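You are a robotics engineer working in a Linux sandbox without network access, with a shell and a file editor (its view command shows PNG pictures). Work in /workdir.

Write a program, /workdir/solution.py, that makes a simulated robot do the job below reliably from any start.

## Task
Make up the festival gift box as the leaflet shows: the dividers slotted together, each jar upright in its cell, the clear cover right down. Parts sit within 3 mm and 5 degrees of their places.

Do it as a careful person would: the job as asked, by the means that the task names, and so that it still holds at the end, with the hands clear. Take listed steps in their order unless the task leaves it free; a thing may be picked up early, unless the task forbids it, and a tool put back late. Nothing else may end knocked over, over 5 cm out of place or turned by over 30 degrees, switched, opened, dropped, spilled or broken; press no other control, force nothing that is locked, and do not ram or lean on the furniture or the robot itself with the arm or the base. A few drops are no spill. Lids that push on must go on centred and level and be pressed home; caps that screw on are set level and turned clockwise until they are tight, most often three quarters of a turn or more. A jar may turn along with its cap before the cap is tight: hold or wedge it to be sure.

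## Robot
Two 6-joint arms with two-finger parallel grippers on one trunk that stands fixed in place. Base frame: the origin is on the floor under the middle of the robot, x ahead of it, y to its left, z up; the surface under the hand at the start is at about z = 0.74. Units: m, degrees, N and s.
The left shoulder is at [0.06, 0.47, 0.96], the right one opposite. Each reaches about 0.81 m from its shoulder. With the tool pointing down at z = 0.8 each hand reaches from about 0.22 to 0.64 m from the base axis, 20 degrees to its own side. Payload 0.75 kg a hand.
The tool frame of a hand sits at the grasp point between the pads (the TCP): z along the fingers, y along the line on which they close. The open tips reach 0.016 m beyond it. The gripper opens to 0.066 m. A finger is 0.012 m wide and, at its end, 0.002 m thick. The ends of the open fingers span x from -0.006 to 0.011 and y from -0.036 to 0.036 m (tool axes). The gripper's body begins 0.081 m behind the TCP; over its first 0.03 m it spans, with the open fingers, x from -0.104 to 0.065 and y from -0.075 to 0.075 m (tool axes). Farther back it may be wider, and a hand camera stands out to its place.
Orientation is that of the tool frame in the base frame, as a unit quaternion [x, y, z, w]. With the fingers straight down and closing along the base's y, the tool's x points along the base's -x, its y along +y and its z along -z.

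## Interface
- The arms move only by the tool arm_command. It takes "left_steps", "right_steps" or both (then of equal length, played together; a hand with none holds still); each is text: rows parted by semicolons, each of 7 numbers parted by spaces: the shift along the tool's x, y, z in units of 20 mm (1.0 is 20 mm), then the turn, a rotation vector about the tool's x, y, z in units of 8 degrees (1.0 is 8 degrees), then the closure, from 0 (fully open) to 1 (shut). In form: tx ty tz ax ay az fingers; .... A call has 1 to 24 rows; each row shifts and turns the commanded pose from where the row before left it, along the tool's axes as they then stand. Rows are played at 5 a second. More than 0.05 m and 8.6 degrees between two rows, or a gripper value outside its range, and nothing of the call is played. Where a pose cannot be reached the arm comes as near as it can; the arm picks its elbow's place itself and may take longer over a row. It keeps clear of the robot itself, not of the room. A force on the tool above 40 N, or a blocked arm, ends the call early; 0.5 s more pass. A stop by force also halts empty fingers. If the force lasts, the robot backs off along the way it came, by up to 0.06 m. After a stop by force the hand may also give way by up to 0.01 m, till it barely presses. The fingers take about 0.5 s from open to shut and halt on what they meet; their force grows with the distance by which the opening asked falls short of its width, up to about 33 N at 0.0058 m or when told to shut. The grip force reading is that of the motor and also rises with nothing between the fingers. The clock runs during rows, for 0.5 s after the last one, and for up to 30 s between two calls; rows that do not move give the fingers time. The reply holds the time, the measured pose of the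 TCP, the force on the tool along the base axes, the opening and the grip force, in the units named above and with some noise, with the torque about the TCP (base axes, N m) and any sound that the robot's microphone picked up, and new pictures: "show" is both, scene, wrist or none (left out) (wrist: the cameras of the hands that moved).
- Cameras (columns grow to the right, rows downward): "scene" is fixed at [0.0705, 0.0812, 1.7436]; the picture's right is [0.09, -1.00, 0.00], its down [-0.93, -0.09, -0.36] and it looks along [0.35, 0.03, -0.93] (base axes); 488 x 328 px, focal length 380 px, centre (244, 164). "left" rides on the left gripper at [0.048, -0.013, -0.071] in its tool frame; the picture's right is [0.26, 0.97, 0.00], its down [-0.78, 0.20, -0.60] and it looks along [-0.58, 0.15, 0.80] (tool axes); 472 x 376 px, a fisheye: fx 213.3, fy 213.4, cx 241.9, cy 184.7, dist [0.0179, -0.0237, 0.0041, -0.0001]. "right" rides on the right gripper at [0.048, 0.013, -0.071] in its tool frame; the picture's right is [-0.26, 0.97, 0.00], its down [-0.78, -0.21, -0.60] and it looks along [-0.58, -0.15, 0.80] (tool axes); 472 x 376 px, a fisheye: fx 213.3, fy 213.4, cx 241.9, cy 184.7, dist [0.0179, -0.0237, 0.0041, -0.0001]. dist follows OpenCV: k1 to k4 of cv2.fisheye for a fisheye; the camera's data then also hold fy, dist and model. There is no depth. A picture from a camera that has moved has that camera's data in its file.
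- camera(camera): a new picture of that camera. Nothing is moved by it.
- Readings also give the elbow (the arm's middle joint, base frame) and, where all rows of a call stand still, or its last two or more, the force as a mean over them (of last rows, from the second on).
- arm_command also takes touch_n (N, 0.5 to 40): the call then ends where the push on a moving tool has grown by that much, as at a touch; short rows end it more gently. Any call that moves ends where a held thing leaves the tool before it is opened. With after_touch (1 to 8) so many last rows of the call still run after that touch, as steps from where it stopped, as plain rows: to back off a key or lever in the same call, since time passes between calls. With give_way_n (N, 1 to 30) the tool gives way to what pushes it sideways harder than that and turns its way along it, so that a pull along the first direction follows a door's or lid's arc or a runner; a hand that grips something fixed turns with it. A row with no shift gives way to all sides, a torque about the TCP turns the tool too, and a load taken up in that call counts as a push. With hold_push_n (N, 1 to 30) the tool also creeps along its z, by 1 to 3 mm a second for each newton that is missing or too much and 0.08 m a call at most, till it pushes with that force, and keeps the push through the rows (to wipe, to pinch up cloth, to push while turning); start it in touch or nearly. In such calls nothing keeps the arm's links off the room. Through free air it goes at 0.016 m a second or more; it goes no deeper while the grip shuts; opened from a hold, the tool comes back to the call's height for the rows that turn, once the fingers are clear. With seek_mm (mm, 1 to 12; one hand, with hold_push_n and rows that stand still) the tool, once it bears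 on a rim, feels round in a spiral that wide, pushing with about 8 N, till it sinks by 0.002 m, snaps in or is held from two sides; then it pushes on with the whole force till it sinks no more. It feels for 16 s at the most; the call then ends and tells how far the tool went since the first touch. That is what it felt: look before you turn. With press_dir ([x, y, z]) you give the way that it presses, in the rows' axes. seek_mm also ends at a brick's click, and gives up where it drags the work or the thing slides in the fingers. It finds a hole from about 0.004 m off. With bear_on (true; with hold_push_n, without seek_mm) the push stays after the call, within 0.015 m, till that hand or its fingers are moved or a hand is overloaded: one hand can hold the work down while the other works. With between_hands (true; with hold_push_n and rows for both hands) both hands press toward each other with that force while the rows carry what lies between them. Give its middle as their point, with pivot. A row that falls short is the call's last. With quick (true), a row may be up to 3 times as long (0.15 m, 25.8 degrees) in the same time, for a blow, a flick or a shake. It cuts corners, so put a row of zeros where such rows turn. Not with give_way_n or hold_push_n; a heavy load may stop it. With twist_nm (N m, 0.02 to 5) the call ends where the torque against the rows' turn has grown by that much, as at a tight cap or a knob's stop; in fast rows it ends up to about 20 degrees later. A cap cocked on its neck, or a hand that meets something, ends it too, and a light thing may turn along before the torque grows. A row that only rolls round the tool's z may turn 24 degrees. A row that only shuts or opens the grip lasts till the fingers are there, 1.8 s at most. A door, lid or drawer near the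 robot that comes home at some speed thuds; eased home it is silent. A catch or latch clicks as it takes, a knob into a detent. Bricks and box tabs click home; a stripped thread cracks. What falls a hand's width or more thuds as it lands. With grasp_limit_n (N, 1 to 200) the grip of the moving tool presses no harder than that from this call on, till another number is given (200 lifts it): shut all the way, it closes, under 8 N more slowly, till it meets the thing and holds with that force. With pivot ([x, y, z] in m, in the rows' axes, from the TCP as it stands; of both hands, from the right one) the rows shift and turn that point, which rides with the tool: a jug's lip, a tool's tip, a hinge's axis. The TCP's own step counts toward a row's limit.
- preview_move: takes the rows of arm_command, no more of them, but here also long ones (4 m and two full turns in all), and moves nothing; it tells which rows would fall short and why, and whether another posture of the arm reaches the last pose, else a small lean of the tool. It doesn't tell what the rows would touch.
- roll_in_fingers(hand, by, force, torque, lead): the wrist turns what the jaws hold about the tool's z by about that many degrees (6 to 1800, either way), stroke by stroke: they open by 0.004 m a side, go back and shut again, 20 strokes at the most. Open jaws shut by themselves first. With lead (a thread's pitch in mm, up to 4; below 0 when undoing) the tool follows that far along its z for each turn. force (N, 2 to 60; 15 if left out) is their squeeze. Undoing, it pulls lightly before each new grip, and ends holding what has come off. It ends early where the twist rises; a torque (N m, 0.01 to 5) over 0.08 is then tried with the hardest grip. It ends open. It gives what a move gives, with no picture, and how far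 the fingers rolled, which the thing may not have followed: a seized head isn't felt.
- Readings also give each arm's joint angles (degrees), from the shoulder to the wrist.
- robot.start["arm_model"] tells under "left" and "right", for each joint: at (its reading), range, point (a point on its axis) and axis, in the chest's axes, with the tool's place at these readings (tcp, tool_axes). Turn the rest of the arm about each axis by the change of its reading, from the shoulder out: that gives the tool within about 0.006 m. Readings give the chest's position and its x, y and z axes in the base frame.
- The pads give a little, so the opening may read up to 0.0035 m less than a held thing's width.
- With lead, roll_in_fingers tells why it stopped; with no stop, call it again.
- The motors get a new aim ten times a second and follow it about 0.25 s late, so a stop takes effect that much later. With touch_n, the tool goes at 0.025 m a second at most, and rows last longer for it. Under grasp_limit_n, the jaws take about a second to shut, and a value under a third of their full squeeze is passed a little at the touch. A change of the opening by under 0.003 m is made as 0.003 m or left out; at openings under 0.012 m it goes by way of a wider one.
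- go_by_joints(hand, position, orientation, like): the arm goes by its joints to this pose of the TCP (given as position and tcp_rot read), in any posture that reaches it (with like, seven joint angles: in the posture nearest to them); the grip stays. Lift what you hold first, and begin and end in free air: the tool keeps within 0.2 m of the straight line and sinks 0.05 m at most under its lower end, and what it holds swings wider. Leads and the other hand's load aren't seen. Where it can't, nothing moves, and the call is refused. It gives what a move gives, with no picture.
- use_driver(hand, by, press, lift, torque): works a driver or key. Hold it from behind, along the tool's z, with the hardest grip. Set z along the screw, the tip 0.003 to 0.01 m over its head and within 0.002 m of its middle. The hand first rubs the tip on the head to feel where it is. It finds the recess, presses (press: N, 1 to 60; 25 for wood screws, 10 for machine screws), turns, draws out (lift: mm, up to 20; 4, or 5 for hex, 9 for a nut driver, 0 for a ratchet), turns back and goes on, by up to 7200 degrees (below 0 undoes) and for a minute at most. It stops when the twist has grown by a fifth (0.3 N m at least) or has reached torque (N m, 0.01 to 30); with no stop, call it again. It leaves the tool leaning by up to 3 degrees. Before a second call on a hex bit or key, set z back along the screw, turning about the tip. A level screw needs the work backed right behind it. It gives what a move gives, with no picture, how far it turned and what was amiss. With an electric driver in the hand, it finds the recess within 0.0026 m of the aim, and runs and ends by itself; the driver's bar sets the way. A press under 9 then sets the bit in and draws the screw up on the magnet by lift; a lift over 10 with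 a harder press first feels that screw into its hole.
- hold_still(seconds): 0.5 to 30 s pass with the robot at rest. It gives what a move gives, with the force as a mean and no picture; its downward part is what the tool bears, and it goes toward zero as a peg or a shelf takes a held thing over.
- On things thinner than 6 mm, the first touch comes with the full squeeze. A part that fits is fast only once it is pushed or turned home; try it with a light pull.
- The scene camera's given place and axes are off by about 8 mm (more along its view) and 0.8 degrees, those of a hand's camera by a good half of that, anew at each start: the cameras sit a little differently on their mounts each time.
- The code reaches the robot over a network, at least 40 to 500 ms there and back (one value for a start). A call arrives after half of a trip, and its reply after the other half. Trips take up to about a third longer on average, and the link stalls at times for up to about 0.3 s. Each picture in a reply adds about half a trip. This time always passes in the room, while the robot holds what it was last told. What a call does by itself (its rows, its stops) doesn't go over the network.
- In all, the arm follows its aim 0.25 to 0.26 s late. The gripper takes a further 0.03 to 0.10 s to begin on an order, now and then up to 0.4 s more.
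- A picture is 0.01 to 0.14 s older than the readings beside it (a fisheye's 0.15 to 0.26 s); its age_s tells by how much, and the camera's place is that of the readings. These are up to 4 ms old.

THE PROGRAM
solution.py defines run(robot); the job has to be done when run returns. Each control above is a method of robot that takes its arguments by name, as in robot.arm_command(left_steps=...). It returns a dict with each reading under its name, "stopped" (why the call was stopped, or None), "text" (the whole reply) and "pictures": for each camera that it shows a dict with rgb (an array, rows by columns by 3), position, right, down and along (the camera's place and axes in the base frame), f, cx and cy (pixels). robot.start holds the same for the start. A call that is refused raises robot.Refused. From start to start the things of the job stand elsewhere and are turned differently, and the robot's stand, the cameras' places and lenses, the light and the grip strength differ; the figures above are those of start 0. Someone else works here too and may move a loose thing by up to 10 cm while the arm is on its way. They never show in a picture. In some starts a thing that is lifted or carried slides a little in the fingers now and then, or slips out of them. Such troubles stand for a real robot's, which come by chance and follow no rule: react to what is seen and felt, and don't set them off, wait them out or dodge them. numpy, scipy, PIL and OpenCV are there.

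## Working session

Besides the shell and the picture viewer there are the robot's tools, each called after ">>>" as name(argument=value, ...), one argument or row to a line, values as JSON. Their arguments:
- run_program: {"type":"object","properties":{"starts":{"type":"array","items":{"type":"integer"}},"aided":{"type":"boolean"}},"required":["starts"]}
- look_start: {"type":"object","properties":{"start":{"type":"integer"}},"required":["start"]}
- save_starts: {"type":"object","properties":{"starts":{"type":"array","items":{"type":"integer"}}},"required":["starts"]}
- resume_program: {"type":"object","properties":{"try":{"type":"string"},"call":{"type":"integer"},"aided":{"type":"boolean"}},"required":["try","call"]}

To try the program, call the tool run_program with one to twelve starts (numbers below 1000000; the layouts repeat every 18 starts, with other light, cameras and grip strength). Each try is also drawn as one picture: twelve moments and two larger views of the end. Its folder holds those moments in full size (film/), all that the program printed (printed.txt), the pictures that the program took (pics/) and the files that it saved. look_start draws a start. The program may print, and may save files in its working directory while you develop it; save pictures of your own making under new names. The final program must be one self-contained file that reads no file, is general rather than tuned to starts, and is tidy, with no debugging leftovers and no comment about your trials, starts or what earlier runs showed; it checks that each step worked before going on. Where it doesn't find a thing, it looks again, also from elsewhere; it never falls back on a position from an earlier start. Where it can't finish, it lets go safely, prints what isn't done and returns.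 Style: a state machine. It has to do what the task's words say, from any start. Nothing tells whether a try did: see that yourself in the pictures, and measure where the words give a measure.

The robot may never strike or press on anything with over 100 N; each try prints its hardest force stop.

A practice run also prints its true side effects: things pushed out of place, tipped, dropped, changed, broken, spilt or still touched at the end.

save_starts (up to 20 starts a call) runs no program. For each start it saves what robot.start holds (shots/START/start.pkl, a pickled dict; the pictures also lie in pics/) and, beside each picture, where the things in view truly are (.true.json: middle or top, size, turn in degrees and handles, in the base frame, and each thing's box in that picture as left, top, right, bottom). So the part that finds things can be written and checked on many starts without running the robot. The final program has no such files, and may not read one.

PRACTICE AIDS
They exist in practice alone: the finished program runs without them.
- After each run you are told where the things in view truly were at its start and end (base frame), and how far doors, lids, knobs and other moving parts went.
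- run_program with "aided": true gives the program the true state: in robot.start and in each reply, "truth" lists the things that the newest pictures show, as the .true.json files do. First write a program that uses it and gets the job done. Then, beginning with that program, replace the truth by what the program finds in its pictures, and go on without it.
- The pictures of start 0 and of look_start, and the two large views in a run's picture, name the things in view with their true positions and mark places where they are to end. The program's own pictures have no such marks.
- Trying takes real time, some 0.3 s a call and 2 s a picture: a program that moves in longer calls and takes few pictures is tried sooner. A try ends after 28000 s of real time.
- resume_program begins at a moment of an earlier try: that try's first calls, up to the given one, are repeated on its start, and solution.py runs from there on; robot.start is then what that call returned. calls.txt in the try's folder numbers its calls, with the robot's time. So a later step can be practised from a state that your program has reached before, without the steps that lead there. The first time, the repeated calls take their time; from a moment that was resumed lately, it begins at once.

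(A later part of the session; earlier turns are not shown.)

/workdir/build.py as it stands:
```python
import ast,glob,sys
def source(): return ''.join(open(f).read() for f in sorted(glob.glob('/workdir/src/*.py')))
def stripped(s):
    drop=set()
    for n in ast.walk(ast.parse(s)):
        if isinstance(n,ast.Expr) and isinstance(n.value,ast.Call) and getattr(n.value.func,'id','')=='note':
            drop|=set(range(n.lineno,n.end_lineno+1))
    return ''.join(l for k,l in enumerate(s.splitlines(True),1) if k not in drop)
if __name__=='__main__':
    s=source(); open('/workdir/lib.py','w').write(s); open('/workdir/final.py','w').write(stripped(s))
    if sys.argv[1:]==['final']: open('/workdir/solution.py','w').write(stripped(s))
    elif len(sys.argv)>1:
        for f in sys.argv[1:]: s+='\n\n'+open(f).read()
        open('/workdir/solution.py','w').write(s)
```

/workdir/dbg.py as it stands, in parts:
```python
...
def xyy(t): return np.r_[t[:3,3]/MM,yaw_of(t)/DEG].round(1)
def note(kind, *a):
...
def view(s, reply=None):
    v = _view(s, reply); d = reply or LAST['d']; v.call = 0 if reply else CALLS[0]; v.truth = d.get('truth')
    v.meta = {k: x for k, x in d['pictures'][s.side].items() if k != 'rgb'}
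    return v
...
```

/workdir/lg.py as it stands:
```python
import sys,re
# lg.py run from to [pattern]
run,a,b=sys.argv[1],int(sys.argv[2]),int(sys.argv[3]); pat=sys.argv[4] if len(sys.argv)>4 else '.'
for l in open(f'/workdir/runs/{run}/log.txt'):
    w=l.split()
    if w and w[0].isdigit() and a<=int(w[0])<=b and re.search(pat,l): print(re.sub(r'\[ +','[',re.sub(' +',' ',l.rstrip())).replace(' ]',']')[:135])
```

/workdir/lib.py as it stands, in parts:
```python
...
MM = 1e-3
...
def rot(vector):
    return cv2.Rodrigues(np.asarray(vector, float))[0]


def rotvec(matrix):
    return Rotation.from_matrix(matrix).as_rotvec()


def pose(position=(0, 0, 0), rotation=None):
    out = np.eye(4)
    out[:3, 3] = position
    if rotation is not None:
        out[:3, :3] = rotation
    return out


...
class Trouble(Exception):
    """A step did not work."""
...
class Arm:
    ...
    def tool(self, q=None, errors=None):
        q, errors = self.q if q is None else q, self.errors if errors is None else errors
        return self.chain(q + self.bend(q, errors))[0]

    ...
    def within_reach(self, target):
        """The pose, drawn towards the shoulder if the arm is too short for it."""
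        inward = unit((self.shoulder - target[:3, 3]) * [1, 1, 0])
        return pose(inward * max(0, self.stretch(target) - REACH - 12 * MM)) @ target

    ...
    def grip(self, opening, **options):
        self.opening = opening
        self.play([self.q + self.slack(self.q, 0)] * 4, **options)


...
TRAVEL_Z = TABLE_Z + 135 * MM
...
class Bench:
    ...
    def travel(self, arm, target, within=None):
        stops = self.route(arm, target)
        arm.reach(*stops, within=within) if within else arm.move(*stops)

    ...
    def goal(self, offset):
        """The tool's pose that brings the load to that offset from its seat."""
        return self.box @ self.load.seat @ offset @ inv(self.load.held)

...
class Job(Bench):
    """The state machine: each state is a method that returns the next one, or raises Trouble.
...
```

```bash
cd /workdir && cat > test_cdrop.py <<'E'
DONE = []
_seatc = Job.seat_cover
def seat_cover(s):
    if len(DONE) < 2 and s.load.setbacks == 0:
        load = s.load; arm = load.arm
        rng = np.random.RandomState(int(abs(s.start['left_ft_force'][0] * 1000 + s.box[0, 3] * 1e5)) + len(DONE))
        share = rng.uniform(0.1, 1.0); DONE.append(share)
        a, b = arm.tool(), s.goal(pose())
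        t = pose(a[:3, 3] + share * (b[:3, 3] - a[:3, 3]), a[:3, :3] @ rot(share * rotvec(a[:3, :3].T @ b[:3, :3])))
        t[2, 3] = TRAVEL_Z + 25 * MM
        s.travel(arm, arm.within_reach(t))
        arm.grip(60); arm.robot.hold_still(seconds=1.5); v = arm.view()
        note('TESTDROP', round(share, 2), xyy(s.box), [(t['centre'], t['yaw'], t['tilt']) for t in v.truth if 'cover' in t['name']])
        raise Trouble('test drop')
    return _seatc(s)
Job.seat_cover = seat_cover
E
python3 build.py dbg.py test_cdrop.py
```

```text
(no output)
```

>>> run_program(
  starts=[1004,2009,2001,2002,2005,2015,2016,2029,2031,2037],
  aided=true,
)

```text
start 1004: the program ran to its end; ended at 1033 s after 579 calls; force stops 0; side effects: none; picture: runs/042_start1004/film.png
truly, at the start (base frame, m): gift box middle [0.493, 0.009, 0.757], turned -91.0 degrees; card divider middle [0.268, -0.236, 0.764], turned -86.0 degrees; card divider middle [0.303, -0.233, 0.764], turned -86.0 degrees; card divider middle [0.337, -0.231, 0.764], turned -86.0 degrees; card divider middle [0.372, -0.228, 0.764], turned -86.0 degrees; aloo sev jar middle [0.402, 0.293, 0.77], turned -115.0 degrees; ratlami sev jar middle [0.471, 0.361, 0.77], turned -78.0 degrees; aloo sev jar middle [0.335, 0.361, 0.77], turned -91.0 degrees; ratlami sev jar middle [0.334, 0.225, 0.77], turned -104.0 degrees; gathiya jar middle [0.469, 0.213, 0.77], turned -82.0 degrees; ratlami sev jar middle [0.47, 0.293, 0.77], turned -80.0 degrees; aloo sev jar middle [0.334, 0.293, 0.77], turned -93.0 degrees; ratlami sev jar middle [0.402, 0.225, 0.77], turned -106.0 degrees; aloo sev jar middle [0.403, 0.361, 0.77], turned -69.0 degrees; clear cover middle [0.54, -0.306, 0.787], turned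 88.0 degrees; jar tray middle [0.402, 0.293, 0.746], turned -90.0 degrees
truly, at the end (base frame, m): gift box middle [0.351, 0.011, 0.757], turned -91.0 degrees; card divider middle [0.351, 0.038, 0.759], turned 179.0 degrees; card divider middle [0.351, -0.015, 0.759], turned 179.0 degrees; card divider middle [0.324, 0.012, 0.759], turned -91.0 degrees; card divider middle [0.377, 0.011, 0.759], turned -91.0 degrees; aloo sev jar middle [0.406, -0.045, 0.771], turned -125.0 degrees; ratlami sev jar middle [0.352, 0.065, 0.771], turned -80.0 degrees; aloo sev jar middle [0.298, 0.066, 0.771], turned -96.0 degrees; ratlami sev jar middle [0.353, -0.04, 0.771], turned -105.0 degrees; gathiya jar middle [0.351, 0.014, 0.771], turned -85.0 degrees; ratlami sev jar middle [0.297, 0.012, 0.771], turned -83.0 degrees; aloo sev jar middle [0.294, -0.04, 0.771], turned -98.0 degrees; ratlami sev jar middle [0.404, 0.014, 0.771], turned -105.0 degrees; aloo sev jar middle [0.402, 0.065, 0.771], turned -62.0 degrees; clear cover middle [0.417, -0.103, 0.805], turned 88.0 degrees; jar tray middle [0.402, 0.293, 0.746], turned -90.0 degrees
Setback: a thing is not where it was
Setback: test drop
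Setback: the left arm falls short
Setback: the left arm falls short
Setback: the left arm falls short
Setback: the left arm falls short
Setback: the left arm falls short
Setback: the right arm falls short
Setback: the right arm falls short
Setback: the right arm falls short
Setback: the right arm falls short
Not done: the orange jar is not in its place in cell (0, -1); the blue jar is not in its place in cell (1, -1); the cover is not right down
real 1229 cpu 99

start 2009: the program ran to its end; ended at 1279 s after 594 calls; force stops 0; side effects: none; picture: runs/042_start2009/film.png
truly, at the start (base frame, m): gift box middle [0.538, 0.042, 0.757], turned -92.0 degrees; card divider middle [0.327, -0.183, 0.764], turned -98.0 degrees; card divider middle [0.362, -0.188, 0.764], turned -98.0 degrees; card divider middle [0.397, -0.193, 0.764], turned -98.0 degrees; card divider middle [0.431, -0.198, 0.764], turned -98.0 degrees; aloo sev jar middle [0.444, 0.299, 0.77], turned -112.0 degrees; ratlami sev jar middle [0.508, 0.371, 0.77], turned -75.0 degrees; aloo sev jar middle [0.372, 0.364, 0.77], turned -88.0 degrees; ratlami sev jar middle [0.379, 0.228, 0.77], turned -101.0 degrees; gathiya jar middle [0.515, 0.235, 0.77], turned -64.0 degrees; ratlami sev jar middle [0.512, 0.303, 0.77], turned -77.0 degrees; aloo sev jar middle [0.376, 0.296, 0.77], turned -90.0 degrees; ratlami sev jar middle [0.447, 0.231, 0.77], turned -103.0 degrees; aloo sev jar middle [0.44, 0.367, 0.77], turned -66.0 degrees; clear cover middle [0.569, -0.27, 0.788], turned -16.0 degrees; divider board middle [0.476, -0.205, 0.749], turned -98.0 degrees
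truly, at the end (base frame, m): gift box middle [0.427, 0.018, 0.757], turned -88.0 degrees; card divider middle [0.426, 0.044, 0.759], turned -178.0 degrees; card divider middle [0.428, -0.008, 0.759], turned -178.0 degrees; card divider middle [0.4, 0.017, 0.759], turned -88.0 degrees; card divider middle [0.454, 0.019, 0.759], turned -88.0 degrees; aloo sev jar middle [0.483, -0.032, 0.771], turned -111.0 degrees; ratlami sev jar middle [0.426, 0.068, 0.771], turned -77.0 degrees; aloo sev jar middle [0.371, 0.066, 0.771], turned -99.0 degrees; ratlami sev jar middle [0.429, -0.033, 0.771], turned -103.0 degrees; gathiya jar middle [0.427, 0.019, 0.771], turned -70.0 degrees; ratlami sev jar middle [0.374, 0.016, 0.771], turned -79.0 degrees; aloo sev jar middle [0.376, -0.036, 0.771], turned -94.0 degrees; ratlami sev jar middle [0.48, 0.02, 0.771], turned -104.0 degrees; aloo sev jar middle [0.479, 0.07, 0.771], turned -77.0 degrees; clear cover middle [0.428, 0.002, 0.799], turned 2.0 degrees; jar tray middle [0.444, 0.299, 0.746], turned -87.0 degrees
Setback: the right arm was stopped: stopped in row 12 (right hand): the held thing left the tool; the commanded pose is now the measured one
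Setback: test drop
Setback: the left arm falls short
Setback: the left arm falls short
Setback: the left arm falls short
Setback: the left arm falls short
Setback: the left arm falls short
Setback: the left arm falls short
Setback: the left arm falls short
Setback: the left arm falls short
Not done: the orange jar is not in its place in cell (0, 1); the blue jar is not in its place in cell (1, 1); the blue jar is not in its place in cell (-1, 1); the cover is not right down
real 1472 cpu 99

start 2001: the program ran to its end; ended at 1416 s after 730 calls; force stops 0; side effects: none; picture: runs/042_start2001/film.png
truly, at the start (base frame, m): gift box middle [0.464, 0.083, 0.757], turned -92.0 degrees; card divider middle [0.283, -0.185, 0.764], turned -82.0 degrees; card divider middle [0.318, -0.18, 0.764], turned -82.0 degrees; card divider middle [0.353, -0.176, 0.764], turned -82.0 degrees; card divider middle [0.387, -0.171, 0.764], turned -82.0 degrees; aloo sev jar middle [0.389, 0.345, 0.77], turned -106.0 degrees; ratlami sev jar middle [0.445, 0.423, 0.77], turned -69.0 degrees; aloo sev jar middle [0.311, 0.401, 0.77], turned -82.0 degrees; ratlami sev jar middle [0.333, 0.267, 0.77], turned -95.0 degrees; gathiya jar middle [0.468, 0.289, 0.77], turned -58.0 degrees; ratlami sev jar middle [0.456, 0.356, 0.77], turned -71.0 degrees; aloo sev jar middle [0.322, 0.334, 0.77], turned -84.0 degrees; ratlami sev jar middle [0.4, 0.278, 0.77], turned -97.0 degrees; aloo sev jar middle [0.378, 0.412, 0.77], turned -60.0 degrees; clear cover middle [0.504, -0.154, 0.789], turned -82.0 degrees; jar tray middle [0.389, 0.345, 0.746], turned -81.0 degrees
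truly, at the end (base frame, m): gift box middle [0.348, 0.05, 0.757], turned -81.0 degrees; card divider middle [0.344, 0.076, 0.759], turned -171.0 degrees; card divider middle [0.352, 0.024, 0.759], turned -171.0 degrees; card divider middle [0.322, 0.046, 0.759], turned -81.0 degrees; card divider middle [0.374, 0.055, 0.759], turned -81.0 degrees; aloo sev jar middle [0.409, 0.007, 0.771], turned -103.0 degrees; ratlami sev jar middle [0.339, 0.102, 0.771], turned -70.0 degrees; aloo sev jar middle [0.285, 0.094, 0.771], turned -84.0 degrees; ratlami sev jar middle [0.357, -0.004, 0.771], turned -95.0 degrees; gathiya jar middle [0.348, 0.05, 0.771], turned -61.0 degrees; ratlami sev jar middle [0.295, 0.042, 0.771], turned -71.0 degrees; aloo sev jar middle [0.304, -0.01, 0.771], turned -84.0 degrees; ratlami sev jar middle [0.4, 0.059, 0.771], turned -95.0 degrees; aloo sev jar middle [0.392, 0.112, 0.771], turned -57.0 degrees; clear cover middle [0.355, 0.011, 0.806], turned -81.0 degrees; jar tray middle [0.389, 0.345, 0.746], turned -81.0 degrees
Setback: the right arm was stopped: stopped in row 8 (right hand): the held thing left the tool; the commanded pose is now the measured one
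Setback: test drop
Setback: a thing is not where it was
Setback: a thing is not where it was
Setback: a thing is not where it was
Setback: a thing is not where it was
Setback: a thing is not where it was
Setback: a thing is not where it was
Setback: a thing is not where it was
Setback: a thing is not where it was
Not done: the cover is not right down
real 1524 cpu 166

start 2002: the program ran to its end; ended at 1136 s after 630 calls; force stops 3, the hardest at 63 N; side effects: none; picture: runs/042_start2002/film.png
truly, at the start (base frame, m): gift box middle [0.474, 0.037, 0.757], turned -169.0 degrees; card divider middle [0.281, -0.219, 0.764], turned -91.0 degrees; card divider middle [0.316, -0.22, 0.764], turned -91.0 degrees; card divider middle [0.351, -0.221, 0.764], turned -91.0 degrees; card divider middle [0.386, -0.222, 0.764], turned -91.0 degrees; aloo sev jar middle [0.382, 0.282, 0.77], turned -117.0 degrees; ratlami sev jar middle [0.452, 0.347, 0.77], turned -80.0 degrees; aloo sev jar middle [0.316, 0.352, 0.77], turned -93.0 degrees; ratlami sev jar middle [0.311, 0.216, 0.77], turned -106.0 degrees; gathiya jar middle [0.447, 0.211, 0.77], turned -69.0 degrees; ratlami sev jar middle [0.45, 0.279, 0.77], turned -82.0 degrees; aloo sev jar middle [0.314, 0.284, 0.77], turned -95.0 degrees; ratlami sev jar middle [0.379, 0.214, 0.77], turned -108.0 degrees; aloo sev jar middle [0.384, 0.35, 0.77], turned -71.0 degrees; clear cover middle [0.504, -0.225, 0.789], turned -91.0 degrees; jar tray middle [0.382, 0.282, 0.746], turned -92.0 degrees
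truly, at the end (base frame, m): gift box middle [0.372, -0.03, 0.757], turned 178.0 degrees; card divider middle [0.373, -0.003, 0.759], turned 178.0 degrees; card divider middle [0.372, -0.056, 0.759], turned 178.0 degrees; card divider middle [0.346, -0.028, 0.759], turned -92.0 degrees; card divider middle [0.399, -0.03, 0.759], turned -92.0 degrees; aloo sev jar middle [0.425, -0.087, 0.773], turned -126.0 degrees; ratlami sev jar middle [0.372, 0.026, 0.771], turned -80.0 degrees; aloo sev jar middle [0.319, 0.027, 0.771], turned -95.0 degrees; ratlami sev jar middle [0.423, -0.028, 0.771], turned -103.0 degrees; gathiya jar middle [0.375, -0.027, 0.771], turned -62.0 degrees; ratlami sev jar middle [0.319, -0.026, 0.771], turned -82.0 degrees; aloo sev jar middle [0.316, -0.081, 0.771], turned -100.0 degrees; ratlami sev jar middle [0.374, -0.084, 0.771], turned -108.0 degrees; aloo sev jar middle [0.426, 0.024, 0.771], turned -72.0 degrees; clear cover middle [0.43, -0.157, 0.806], turned -98.0 degrees; jar tray middle [0.382, 0.282, 0.746], turned -92.0 degrees
Setback: test drop
Setback: the right arm falls short
Setback: the left arm falls short
Setback: a thing is not where it was
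Setback: a jar does not stand in its cell
Setback: a thing is not where it was
Setback: a thing is not where it was
Setback: the left arm falls short
Setback: a thing is not where it was
Setback: the right arm was stopped: stopped in row 4 (right hand): the force on the tool passed its limit at 63 N (the readings are from after the stop); the commanded pose is now the measured one
Setback: the right arm was stopped: stopped in row 4 (right hand): the force on the tool passed its limit at 56 N (the readings are from after the stop); the commanded pose is now the measured one
Setback: a thing is not where it was
Setback: the right arm was stopped: stopped in row 4 (right hand): the force on the tool passed its limit at 54 N (the readings are from after the stop); the commanded pose is now the measured one
Setback: a thing is not where it was
Not done: the pink jar is not in its place in cell (0, 0); the orange jar is not in its place in cell (0, -1); the orange jar is not in its place in cell (1, 0); the cover is not right down
real 1445 cpu 110

start 2005: the program ran to its end; ended at 1397 s after 636 calls; force stops 0; side effects: none; picture: runs/042_start2005/film.png
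truly, at the start (base frame, m): gift box middle [0.461, 0.075, 0.757], turned -86.0 degrees; card divider middle [0.263, -0.179, 0.764], turned -86.0 degrees; card divider middle [0.298, -0.176, 0.764], turned -86.0 degrees; card divider middle [0.333, -0.174, 0.764], turned -86.0 degrees; card divider middle [0.368, -0.172, 0.764], turned -86.0 degrees; aloo sev jar middle [0.402, 0.327, 0.77], turned -113.0 degrees; ratlami sev jar middle [0.467, 0.397, 0.77], turned -76.0 degrees; aloo sev jar middle [0.331, 0.392, 0.77], turned -89.0 degrees; ratlami sev jar middle [0.337, 0.256, 0.77], turned -102.0 degrees; gathiya jar middle [0.473, 0.261, 0.77], turned -65.0 degrees; ratlami sev jar middle [0.47, 0.329, 0.77], turned -78.0 degrees; aloo sev jar middle [0.334, 0.324, 0.77], turned -91.0 degrees; ratlami sev jar middle [0.405, 0.259, 0.77], turned -104.0 degrees; aloo sev jar middle [0.399, 0.394, 0.77], turned -67.0 degrees; clear cover middle [0.493, -0.25, 0.789], turned 87.0 degrees; divider board middle [0.413, -0.169, 0.749], turned -86.0 degrees
truly, at the end (base frame, m): gift box middle [0.338, 0.022, 0.757], turned -85.0 degrees; card divider middle [0.336, 0.049, 0.759], turned -175.0 degrees; card divider middle [0.341, -0.005, 0.759], turned -175.0 degrees; card divider middle [0.312, 0.02, 0.759], turned -85.0 degrees; card divider middle [0.365, 0.024, 0.759], turned -84.0 degrees; aloo sev jar middle [0.395, -0.026, 0.771], turned -110.0 degrees; ratlami sev jar middle [0.331, 0.076, 0.771], turned -73.0 degrees; aloo sev jar middle [0.28, 0.07, 0.771], turned -96.0 degrees; ratlami sev jar middle [0.344, -0.031, 0.771], turned -104.0 degrees; gathiya jar middle [0.341, 0.019, 0.771], turned -74.0 degrees; ratlami sev jar middle [0.289,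 0.014, 0.771], turned -73.0 degrees; aloo sev jar middle [0.294, -0.033, 0.771], turned -96.0 degrees; ratlami sev jar middle [0.39, 0.023, 0.771], turned -96.0 degrees; aloo sev jar middle [0.388, 0.083, 0.771], turned -65.0 degrees; clear cover middle [0.362, -0.046, 0.809], turned 95.0 degrees; jar tray middle [0.402, 0.327, 0.746], turned -88.0 degrees
Setback: the left arm was stopped: stopped in row 14 (left hand): the held thing left the tool; the commanded pose is now the measured one
Setback: test drop
Setback: test drop
Setback: the left arm falls short
Setback: the right arm falls short
Setback: the right arm falls short
Setback: the right arm falls short
Setback: the right arm falls short
Setback: the right arm falls short
Setback: the left arm falls short
Setback: the left arm falls short
Not done: the pink jar is not in its place in cell (0, 0); the orange jar is not in its place in cell (1, 0); the orange jar is not in its place in cell (-1, 0); the blue jar is not in its place in cell (-1, -1); the blue jar is not in its place in cell (1, 1); the cover is not right down
real 1606 cpu 100

start 2015: the program ran to its end; ended at 2373 s after 1077 calls; force stops 3, the hardest at 47 N; side effects: none; picture: runs/042_start2015/film.png
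truly, at the start (base frame, m): gift box middle [0.514, 0.08, 0.757], turned -5.0 degrees; card divider middle [0.331, -0.16, 0.764], turned -90.0 degrees; card divider middle [0.366, -0.16, 0.764], turned -90.0 degrees; card divider middle [0.401, -0.16, 0.764], turned -90.0 degrees; card divider middle [0.436, -0.16, 0.764], turned -90.0 degrees; aloo sev jar middle [0.465, 0.334, 0.77], turned -109.0 degrees; ratlami sev jar middle [0.525, 0.409, 0.77], turned -72.0 degrees; aloo sev jar middle [0.39, 0.394, 0.77], turned -85.0 degrees; ratlami sev jar middle [0.405, 0.258, 0.77], turned -98.0 degrees; gathiya jar middle [0.54, 0.274, 0.77], turned -61.0 degrees; ratlami sev jar middle [0.533, 0.341, 0.77], turned -74.0 degrees; aloo sev jar middle [0.397, 0.326, 0.77], turned -87.0 degrees; ratlami sev jar middle [0.473, 0.266, 0.77], turned -100.0 degrees; aloo sev jar middle [0.457, 0.401, 0.77], turned -63.0 degrees; clear cover middle [0.554, -0.16, 0.789], turned -90.0 degrees; jar tray middle [0.465, 0.334, 0.746], turned -84.0 degrees
truly, at the end (base frame, m): gift box middle [0.434, 0.049, 0.757], turned -11.0 degrees; card divider middle [0.439, 0.076, 0.759], turned -11.0 degrees; card divider middle [0.429, 0.023, 0.759], turned 169.0 degrees; card divider middle [0.408, 0.055, 0.759], turned -101.0 degrees; card divider middle [0.46, 0.045, 0.759], turned -101.0 degrees; aloo sev jar middle [0.371, 0.007, 0.771], turned -116.0 degrees; ratlami sev jar middle [0.443, 0.102, 0.771], turned -80.0 degrees; aloo sev jar middle [0.39, 0.112, 0.771], turned -88.0 degrees; ratlami sev jar middle [0.423, -0.002, 0.771], turned -120.0 degrees; gathiya jar middle [0.433, 0.051, 0.771], turned -64.0 degrees; ratlami sev jar middle [0.381, 0.061, 0.771],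 turned -74.0 degrees; aloo sev jar middle [0.479, -0.016, 0.773], turned -89.0 degrees; ratlami sev jar middle [0.486, 0.043, 0.771], turned -111.0 degrees; aloo sev jar middle [0.496, 0.092, 0.771], turned -67.0 degrees; clear cover middle [0.558, -0.069, 0.804], turned -78.0 degrees; jar tray middle [0.465, 0.334, 0.746], turned -84.0 degrees
Setback: the left arm was stopped: stopped in row 6 (left hand): the held thing left the tool; the commanded pose is now the measured one
Setback: the divider does not enter its groove
Setback: the divider does not enter its groove
Setback: test drop
Setback: test drop
Setback: the left arm falls short
Setback: the left arm was stopped: stopped in row 5 (left hand): the force on the tool passed its limit at 44 N (the readings are from after the stop); the commanded pose is now the measured one
Setback: the left arm was stopped: stopped in row 5 (left hand): the force on the tool passed its limit at 46 N (the readings are from after the stop); the commanded pose is now the measured one
Setback: the left arm was stopped: stopped in row 5 (left hand): the force on the tool passed its limit at 47 N (the readings are from after the stop); the commanded pose is now the measured one
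Setback: the left arm falls short
Setback: a thing is not where it was
Setback: a thing is not where it was
Setback: a jar does not stand in its cell
Setback: a thing is not where it was
Setback: the right arm's joints cannot go there
Setback: the right arm cannot reach there
Setback: the right arm falls short
Setback: the left arm falls short
Setback: the left arm falls short
Setback: the right arm cannot reach there
Setback: the right arm falls short
Setback: the right arm's joints cannot go there
Not done: the blue jar is not in its place in cell (1, -1); the cover is not right down
real 2704 cpu 428

start 2016: the program ran to its end; ended at 347 s after 147 calls; force stops 0; side effects: none; picture: runs/042_start2016/film.png
truly, at the start (base frame, m): gift box middle [0.461, 0.049, 0.757], turned -90.0 degrees; card divider middle [0.281, -0.217, 0.764], turned -90.0 degrees; card divider middle [0.316, -0.218, 0.764], turned -90.0 degrees; card divider middle [0.351, -0.218, 0.764], turned -90.0 degrees; card divider middle [0.386, -0.218, 0.764], turned -90.0 degrees; aloo sev jar middle [0.392, 0.283, 0.77], turned -109.0 degrees; ratlami sev jar middle [0.453, 0.358, 0.77], turned -72.0 degrees; aloo sev jar middle [0.317, 0.344, 0.77], turned -85.0 degrees; ratlami sev jar middle [0.33, 0.209, 0.77], turned -98.0 degrees; gathiya jar middle [0.466, 0.222, 0.77], turned -61.0 degrees; ratlami sev jar middle [0.459, 0.29, 0.77], turned -74.0 degrees; aloo sev jar middle [0.324, 0.277, 0.77], turned -87.0 degrees; ratlami sev jar middle [0.398, 0.216, 0.77], turned -100.0 degrees; aloo sev jar middle [0.385, 0.351, 0.77], turned -63.0 degrees; clear cover middle [0.514, -0.223, 0.789], turned -173.0 degrees; divider board middle [0.431, -0.218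, 0.749], turned -90.0 degrees
truly, at the end (base frame, m): gift box middle [0.359, 0.049, 0.757], turned -83.0 degrees; card divider middle [0.258, -0.321, 0.749], turned -66.0 degrees; card divider middle [0.355, 0.075, 0.759], turned -173.0 degrees; card divider middle [0.351, -0.218, 0.764], turned -90.0 degrees; card divider middle [0.386, -0.218, 0.764], turned -90.0 degrees; aloo sev jar middle [0.392, 0.283, 0.77], turned -109.0 degrees; ratlami sev jar middle [0.453, 0.358, 0.77], turned -72.0 degrees; aloo sev jar middle [0.317, 0.344, 0.77], turned -85.0 degrees; ratlami sev jar middle [0.33, 0.209, 0.77], turned -98.0 degrees; gathiya jar middle [0.466, 0.222, 0.77], turned -61.0 degrees; ratlami sev jar middle [0.459, 0.29, 0.77], turned -74.0 degrees; aloo sev jar middle [0.324, 0.277, 0.77], turned -87.0 degrees; ratlami sev jar middle [0.398, 0.216, 0.77], turned -100.0 degrees; aloo sev jar middle [0.385, 0.351, 0.77], turned -63.0 degrees; clear cover middle [0.514, -0.223, 0.789], turned -173.0 degrees; jar tray middle [0.392, 0.283, 0.746], turned -84.0 degrees
Setback: the right arm was stopped: stopped in row 9 (right hand): the held thing left the tool; the commanded pose is now the measured one
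Setback: a divider has fallen flat
Setback: a thing is not where it was
Setback: a thing is not where it was
Setback: a divider has fallen flat
Setback: a divider has fallen flat
Not done: divider 2 is not seated; divider 3 is not seated; divider 4 is not seated; the pink jar is not in its place in cell (0, 0); the orange jar is not in its place in cell (0, -1); the orange jar is not in its place in cell (1, 0); the orange jar is not in its place in cell (-1, 0); the orange jar is not in its place in cell (0, 1); the blue jar is not in its place in cell (1, -1); the blue jar is not in its place in cell (-1, -1); the blue jar is not in its place in cell (1, 1); the blue jar is not in its place in cell (-1, 1); the cover is not right down
real 407 cpu 68

start 2029: the program ran to its end; ended at 897 s after 546 calls; force stops 0; side effects: none; picture: runs/042_start2029/film.png
truly, at the start (base frame, m): gift box middle [0.456, 0.04, 0.757], turned -90.0 degrees; card divider middle [0.283, -0.182, 0.764], turned -92.0 degrees; card divider middle [0.318, -0.183, 0.764], turned -92.0 degrees; card divider middle [0.353, -0.184, 0.764], turned -92.0 degrees; card divider middle [0.388, -0.185, 0.764], turned -92.0 degrees; aloo sev jar middle [0.424, 0.279, 0.77], turned -114.0 degrees; ratlami sev jar middle [0.491, 0.347, 0.77], turned -77.0 degrees; aloo sev jar middle [0.355, 0.346, 0.77], turned -90.0 degrees; ratlami sev jar middle [0.356, 0.21, 0.77], turned -103.0 degrees; gathiya jar middle [0.492, 0.211, 0.77], turned -66.0 degrees; ratlami sev jar middle [0.492, 0.279, 0.77], turned -79.0 degrees; aloo sev jar middle [0.356, 0.278, 0.77], turned -92.0 degrees; ratlami sev jar middle [0.424, 0.211, 0.77], turned -105.0 degrees; aloo sev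 jar middle [0.423, 0.347, 0.77], turned -68.0 degrees; clear cover middle [0.506, -0.189, 0.789], turned -92.0 degrees; jar tray middle [0.424, 0.279, 0.746], turned -89.0 degrees
truly, at the end (base frame, m): gift box middle [0.355, 0.038, 0.757], turned -91.0 degrees; card divider middle [0.356, 0.064, 0.759], turned 179.0 degrees; card divider middle [0.355, 0.011, 0.759], turned 179.0 degrees; card divider middle [0.329, 0.038, 0.759], turned -91.0 degrees; card divider middle [0.382, 0.038, 0.759], turned -91.0 degrees; aloo sev jar middle [0.408, -0.016, 0.771], turned -112.0 degrees; ratlami sev jar middle [0.355, 0.091, 0.771], turned -77.0 degrees; aloo sev jar middle [0.303, 0.092, 0.771], turned -94.0 degrees; ratlami sev jar middle [0.353, -0.014, 0.771], turned -108.0 degrees; gathiya jar middle [0.355, 0.037, 0.771], turned -71.0 degrees; ratlami sev jar middle [0.303, 0.038, 0.771], turned -81.0 degrees; aloo sev jar middle [0.3, -0.014, 0.771], turned -96.0 degrees; ratlami sev jar middle [0.408, 0.037, 0.771], turned -106.0 degrees; aloo sev jar middle [0.408, 0.09, 0.771], turned -65.0 degrees; clear cover middle [0.356, 0.038, 0.784], turned -91.0 degrees; jar tray middle [0.424, 0.279, 0.746], turned -89.0 degrees
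Setback: test drop
Setback: test drop
The gift box is made up.
real 1102 cpu 81

start 2031: the program ran to its end; ended at 1109 s after 599 calls; force stops 0; side effects: none; picture: runs/042_start2031/film.png
truly, at the start (base frame, m): gift box middle [0.517, 0.046, 0.757], turned -86.0 degrees; card divider middle [0.335, -0.219, 0.764], turned -95.0 degrees; card divider middle [0.37, -0.222, 0.764], turned -95.0 degrees; card divider middle [0.404, -0.224, 0.764], turned -95.0 degrees; card divider middle [0.439, -0.227, 0.764], turned -95.0 degrees; aloo sev jar middle [0.466, 0.291, 0.77], turned -118.0 degrees; ratlami sev jar middle [0.538, 0.355, 0.77], turned -81.0 degrees; aloo sev jar middle [0.402, 0.363, 0.77], turned -94.0 degrees; ratlami sev jar middle [0.394, 0.227, 0.77], turned -107.0 degrees; gathiya jar middle [0.53, 0.219, 0.77], turned -70.0 degrees; ratlami sev jar middle [0.534, 0.287, 0.77], turned -83.0 degrees; aloo sev jar middle [0.398, 0.295, 0.77], turned -96.0 degrees; ratlami sev jar middle [0.462, 0.223, 0.77], turned -109.0 degrees; aloo sev jar middle [0.47, 0.359, 0.77], turned -72.0 degrees; clear cover middle [0.557, -0.236, 0.789], turned -95.0 degrees; jar tray middle [0.466, 0.291, 0.746], turned -93.0 degrees
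truly, at the end (base frame, m): gift box middle [0.408, 0.036, 0.757], turned -81.0 degrees; card divider middle [0.404, 0.062, 0.759], turned -171.0 degrees; card divider middle [0.412, 0.01, 0.759], turned -171.0 degrees; card divider middle [0.382, 0.032, 0.759], turned -81.0 degrees; card divider middle [0.434, 0.04, 0.759], turned -81.0 degrees; aloo sev jar middle [0.47, -0.007, 0.771], turned -121.0 degrees; ratlami sev jar middle [0.4, 0.089, 0.771], turned -84.0 degrees; aloo sev jar middle [0.347, 0.08, 0.771], turned -94.0 degrees; ratlami sev jar middle [0.416, -0.015, 0.771], turned -111.0 degrees; gathiya jar middle [0.407, 0.038, 0.771], turned -69.0 degrees; ratlami sev jar middle [0.356, 0.027, 0.771], turned -78.0 degrees; aloo sev jar middle [0.364, -0.025, 0.771], turned -95.0 degrees; ratlami sev jar middle [0.459, 0.046, 0.771], turned -105.0 degrees; aloo sev jar middle [0.452, 0.097, 0.771], turned -74.0 degrees; clear cover middle [0.408, 0.037, 0.784], turned -81.0 degrees; jar tray middle [0.466, 0.291, 0.746], turned -93.0 degrees
Setback: test drop
Setback: test drop
The gift box is made up.
real 1270 cpu 88

start 2037: the program ran to its end; ended at 1204 s after 594 calls; force stops 3, the hardest at 56 N; side effects: none; picture: runs/042_start2037/film.png
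truly, at the start (base frame, m): gift box middle [0.464, 0.083, 0.757], turned -92.0 degrees; card divider middle [0.283, -0.185, 0.764], turned -82.0 degrees; card divider middle [0.318, -0.18, 0.764], turned -82.0 degrees; card divider middle [0.353, -0.176, 0.764], turned -82.0 degrees; card divider middle [0.387, -0.171, 0.764], turned -82.0 degrees; aloo sev jar middle [0.389, 0.345, 0.77], turned -106.0 degrees; ratlami sev jar middle [0.445, 0.423, 0.77], turned -69.0 degrees; aloo sev jar middle [0.311, 0.401, 0.77], turned -82.0 degrees; ratlami sev jar middle [0.333, 0.267, 0.77], turned -95.0 degrees; gathiya jar middle [0.468, 0.289, 0.77], turned -58.0 degrees; ratlami sev jar middle [0.456, 0.356, 0.77], turned -71.0 degrees; aloo sev jar middle [0.322, 0.334, 0.77], turned -84.0 degrees; ratlami sev jar middle [0.4, 0.278, 0.77], turned -97.0 degrees; aloo sev jar middle [0.378, 0.412, 0.77], turned -60.0 degrees; clear cover middle [0.504, -0.154, 0.789], turned -82.0 degrees; jar tray middle [0.389, 0.345, 0.746], turned -81.0 degrees
truly, at the end (base frame, m): gift box middle [0.37, 0.02, 0.757], turned -82.0 degrees; card divider middle [0.366, 0.046, 0.759], turned -172.0 degrees; card divider middle [0.373, -0.006, 0.759], turned -172.0 degrees; card divider middle [0.344, 0.016, 0.759], turned -82.0 degrees; card divider middle [0.396, 0.023, 0.759], turned -83.0 degrees; aloo sev jar middle [0.328, -0.042, 0.771], turned -93.0 degrees; ratlami sev jar middle [0.366, 0.072, 0.771], turned -72.0 degrees; aloo sev jar middle [0.313, 0.064, 0.771], turned -83.0 degrees; ratlami sev jar middle [0.377, -0.034, 0.771], turned -97.0 degrees; gathiya jar middle [0.37, 0.017, 0.771], turned -72.0 degrees; ratlami sev jar middle [0.321, 0.011, 0.771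], turned -71.0 degrees; aloo sev jar middle [0.429, -0.026, 0.771], turned -86.0 degrees; ratlami sev jar middle [0.421, 0.023, 0.771], turned -94.0 degrees; aloo sev jar middle [0.417, 0.081, 0.771], turned -58.0 degrees; clear cover middle [0.395, -0.047, 0.809], turned -82.0 degrees; jar tray middle [0.389, 0.345, 0.746], turned -81.0 degrees
Setback: the right arm was stopped: stopped in row 7 (right hand): the held thing left the tool; the commanded pose is now the measured one
Setback: test drop
Setback: the right arm was stopped: stopped in row 6 (right hand): the force on the tool passed its limit at 42 N (the readings are from after the stop); the commanded pose is now the measured one
Setback: the left arm was stopped: stopped in row 4 (left hand): the force on the tool passed its limit at 56 N (the readings are from after the stop); the commanded pose is now the measured one
Setback: the left arm was stopped: stopped in row 4 (left hand): the force on the tool passed its limit at 55 N (the readings are from after the stop); the commanded pose is now the measured one
Setback: the left arm falls short
Setback: the left arm falls short
Setback: the left arm falls short
Setback: the left arm falls short
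Setback: the left arm falls short
Not done: the pink jar is not in its place in cell (0, 0); the orange jar is not in its place in cell (1, 0); the orange jar is not in its place in cell (-1, 0); the orange jar is not in its place in cell (0, 1); the blue jar is not in its place in cell (-1, -1); the blue jar is not in its place in cell (-1, 1); the cover is not right down
real 1430 cpu 108
```

```bash
cd /workdir; cp final_034.py solution.py; cat > so.py <<'E'
import glob,re,collections,sys
tot=collections.Counter()
for f in sorted(glob.glob(f'runs/{sys.argv[1]}*/log.txt')):
    r=f.split('/')[1]; st=None; n=collections.Counter(); grip=0; show=None
    for l in open(f):
        w=l.split()
        if len(w)>3 and w[2]=='grip': grip=float(w[1])
        if len(w)>3 and w[2]=='state':
            if st and st.startswith('fetch_') and w[3].startswith(('seat_','carry_')): n[st[6:]]+=1
            st=w[3]
        if len(w)>3 and w[2]=='STOP' and 'left the tool' in l: print(r,w[0],st,dict(n),' '.join(w[5:7]),'after',float(w[1])-grip)
        if len(w)>3 and w[2]=='TESTDROP': print('   ',r,' '.join(w)[:150])
    tot+=n; tot['runs']+=1
print(tot)
E
python3 so.py 042; python3 lg.py 042_start2016 80 150 'move|state|TROUBLE|fallen|grip|refined' | cut -c1-130 | head -60
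```

```text
    042_start1004 443 734 TESTDROP 0.67 [335.7 33.2 740. -0.3] [([0.397, -0.074, 0.806], 93.0, 8)]
042_start2001 446 fetch_cover {'divider': 4, 'jar': 9} row 8 after 3.0
    042_start2001 474 777 TESTDROP 0.84 [357.3 41.4 740. 7.7] [([0.355, 0.011, 0.806], -81.0, 19)]
    042_start2002 452 764 TESTDROP 0.54 [347.6 20.3 740. -0.3] [([0.398, -0.088, 0.814], -90.0, 13)]
042_start2005 313 seat_jar {'divider': 4, 'jar': 4} row 14 after 7.0
    042_start2005 486 990 TESTDROP 0.14 [338. 33.8 740. 7. ] [([0.461, -0.229, 0.794], 92.0, 3)]
    042_start2005 512 1057 TESTDROP 0.73 [338. 34.1 740. 7. ] [([0.354, -0.027, 0.81], 99.0, 9)]
042_start2009 464 seat_cover {'divider': 4, 'jar': 9, 'cover': 1} row 12 after 7.0
    042_start2009 490 1021 TESTDROP 0.94 [394.4 39.3 740. 6. ] [([0.403, 0.028, 0.811], 5.0, 12)]
042_start2015 39 carry_divider {'divider': 1} row 6 after 4.0
    042_start2015 594 1039 TESTDROP 0.25 [411.5 86.1 740. -4.8] [([0.518, -0.113, 0.794], -91.0, 3)]
    042_start2015 622 1104 TESTDROP 0.35 [411.7 86.6 740. -4.8] [([0.49, -0.032, 0.813], -88.0, 13)]
042_start2016 40 carry_divider {'divider': 1} row 9 after 5.0
    042_start2029 484 771 TESTDROP 0.88 [359. 37.5 740. -0.3] [([0.386, -0.012, 0.825], -97.0, 17)]
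    042_start2029 511 829 TESTDROP 0.82 [359. 38.1 740. -0.2] [([0.367, 0.026, 0.812], -91.0, 13)]
    042_start2031 530 957 TESTDROP 0.38 [413.7 34.5 740. 8.6] [([0.491, -0.129, 0.805], -88.0, 8)]
    042_start2031 556 1018 TESTDROP 0.18 [413.3 34.7 740. 8.5] [([0.475, -0.076, 0.814], -97.0, 12)]
042_start2037 458 seat_cover {'divider': 4, 'jar': 9, 'cover': 1} row 7 after 5.0
    042_start2037 484 932 TESTDROP 0.9 [353.2 34.6 740. 6.7] [([0.367, 0.009, 0.817], -83.0, 19)]
Counter({'jar': 82, 'divider': 38, 'cover': 17, 'runs': 10})
80 188 move r 2 [302.6 65.5 810.] err [0.01 -0.85 0.34] [-0.21 -0.04 0.03] F [-0.2, 0.7, -1.0]
81 190 move r 1 [302.3 66.2 809.9] err [-0.22 -0.22 0.25] [-0.19 0.08 -0.07] F [1.9, 5.6, -1.3]
82 192 move r C 9 [302.7 66.8 805.2] err [0.16 0.45 4.09] [0.26 -0.06 -0.04] F [-1.0, -1.8, -1.0]
85 195 move r 5 [301.4 67.5 818.] err [0.44 2.13 8.18] [0.84 -0.15 -0.05] F [-1.1, -3.3, -0.6]
86 197 move r 8 [300.8 65.2 809.5] err [-0.2 -0.08 -0.32] [0.13 0.06 -0.08] F [0.2, 3.5, -1.2]
87 199 move r C 8 [300.8 64.6 801.1] err [-0.24 -0.69 -0.22] [-0.12 0.14 -0.03] F [-1.6, -6.8, -1.1]
90 202 move r C 2 [300.1 65.5 801.7] err [-0.05 0.01 1.74] [-0.03 0.1 -0.08] F [0.0, 4.0, -1.1]
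91 207 move r C 4 [301.5 65.9 798.6] err [-0.55 0.18 0.46] [0.03 0.11 0.03] F [-1.9, -6.0, -1.9]
94 210 move r C 7 [301.6 66. 791.9] err [-0.35 0.02 -0.02] [0.01 -0.02 -0.04] F [-1.0, -4.8, -2.1]
97 213 move r C 9 [301.8 66.4 783.6] err [-0.43 0.28 0.43] [-0.09 0.07 -0.02] F [-1.3, -3.3, -1.6]
100 216 move r C 8 [301.9 67.3 776.8] err [-0.4 0.55 0.74] [0.07 -0.13 0.16] F [-3.0, -7.6, -1.4]
104 221 move r 45 [302.1 68.1 824.8] err [0.22 0.6 2.12] [0.19 -0.27 -0.03] F [1.7, 6.1, 0.0]
104 221 state check_divider
105 221 state next_part
105 221 state fetch_divider
107 230 move r 342 [342.6 -268.9 850.5] err [0.03 1.58 1.23] [0.52 -0.06 -0.16] F [3.4, 1.2, 1.0]
108 230 TROUBLE a thing is not where it was
108 230 state recover
110 234 move r C 25 [339.9 -268.5 871.1] err [-2.4 0.03 -3.89] [0.05 0.36 0.23] F [1.0, 0.6, -2.3]
111 238 move r 59 [320.9 -298.8 914.3] err [-1.4 -0.38 -4.64] [0.02 0.52 0.2] F [3.0, 1.7, -2.3]
112 238 state pull_box
112 238 state next_part
112 238 state fetch_divider
113 244 move r 90 [377.3 -268.9 852.8] err [0.17 1.81 3.56] [0.24 -0.21 0.01] F [-0.2, -1.2, -0.6]
114 244 TROUBLE a thing is not where it was
114 244 state recover
116 248 move r C 22 [376.2 -270.8 871.8] err [-1.1 -1.79 -3.24] [-0.47 0.21 0.1] F [-1.8, -1.9, -2.5]
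117 253 move r 58 [355.8 -297.9 916.3] err [0.4 -0.63 -2.66] [-0.43 -0.16 0.35] F [3.0, 1.8, 0.7]
118 253 state pull_box
118 253 state next_part
118 253 state fetch_divider
118 253 state find_divider
119 258 move r 63 [370.5 -350.8 892.] err [-0.49 2.64 1.57] [0.75 0.15 0.17] F [-0.2, 0.3, -0.2]
122 266 move r 117 [294.7 -262.4 892.7] err [1.89 0.14 2.21] [0.55 -0.99 -0.31] F [-3.3, -3.8, -1.1]
124 272 move r 74 [357.7 -294.9 908.8] err [-0.52 0.59 -0.73] [0.29 0.22 0.11] F [-3.4, -1.8, -0.8]
125 272 fallen gold 0.91 [247.76 -319.36 750.11] [0.72 0.3 0.62]
126 282 move r 117 [318.7 -401.1 888.6] err [-0.2 2.33 -1.8] [0.7 0.31 0.65] F [-1.9, 0.6, -0.4]
129 291 move r 118 [250.4 -307.5 895.2] err [4.42 0.78 4.76] [0.97 -1.74 -0.33] F [-0.8, -1.9, 0.5]
131 296 move r 71 [308.3 -342.5 908.8] err [-1.14 2.34 -0.75] [0.95 0.67 0.38] F [-4.8, -2.5, -1.8]
132 296 fallen gold 0.9 [248.8 -323.1 749.12] [0.7 0.29 0.65]
132 296 fallen at [248.8 -323.1 749.12] [0.7 0.29 0.65]
132 296 TROUBLE a divider has fallen flat
132 296 state recover
134 311 move r C 5 [310.3 -341.9 912.9] err [0.55 0.07 -2.15] [-0.28 0.18 0.01] F [2.6, 1.3, -0.8]
135 313 move r 27 [305.9 -367.7 916.9] err [1.23 0.36 -2.09] [-0.56 0.29 -0.1] F [4.7, 0.8, 1.1]
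136 313 state pull_box
136 313 state next_part
136 313 state fetch_divider
136 313 state find_divider
137 318 move r 64 [312. -423.7 889.2] err [-1.18 2. -1.24] [0.48 0.29 0.22] F [-1.8, 0.8, -1.7]
140 326 move r 117 [251.9 -325.2 894.4] err [5. 0.57 4.] [0.74 -1.69 -0.26] F [-1.7, -2.2, -1.9]
142 332 move r 71 [306.3 -363.5 909.1] err [-1.49 3.11 -0.44] [0.46 0.44 0.61] F [0.9, 1.1, 1.0]
143 332 fallen gold 0.91 [248.93 -323.41 749.61] [0.67 0.28 0.69]
143 332 fallen at [248.93 -323.41 749.61] [0.67 0.28 0.69]
143 332 TROUBLE a divider has fallen flat
143 332 state give_up
145 341 move r C 5 [306.7 -363.3 913.6] err [0.13 0.03 -0.76] [0.13 0.14 0.05] F [0.0, -0.1, -1.7]
145 341 state finish
146 345 move l 179 [268. 351.7 978.6] err [-1.99 -0.82 -1.45] [-0.69 0.36 -0.92] F [-2.2, 2.4, -2.1]
147 347 move r 77 [270.5 -353.8 979.] err [0.52 -1.36 -0.98] [0.16 0.18 -0.1] F [-1.5, -1.1, -2.7]
```

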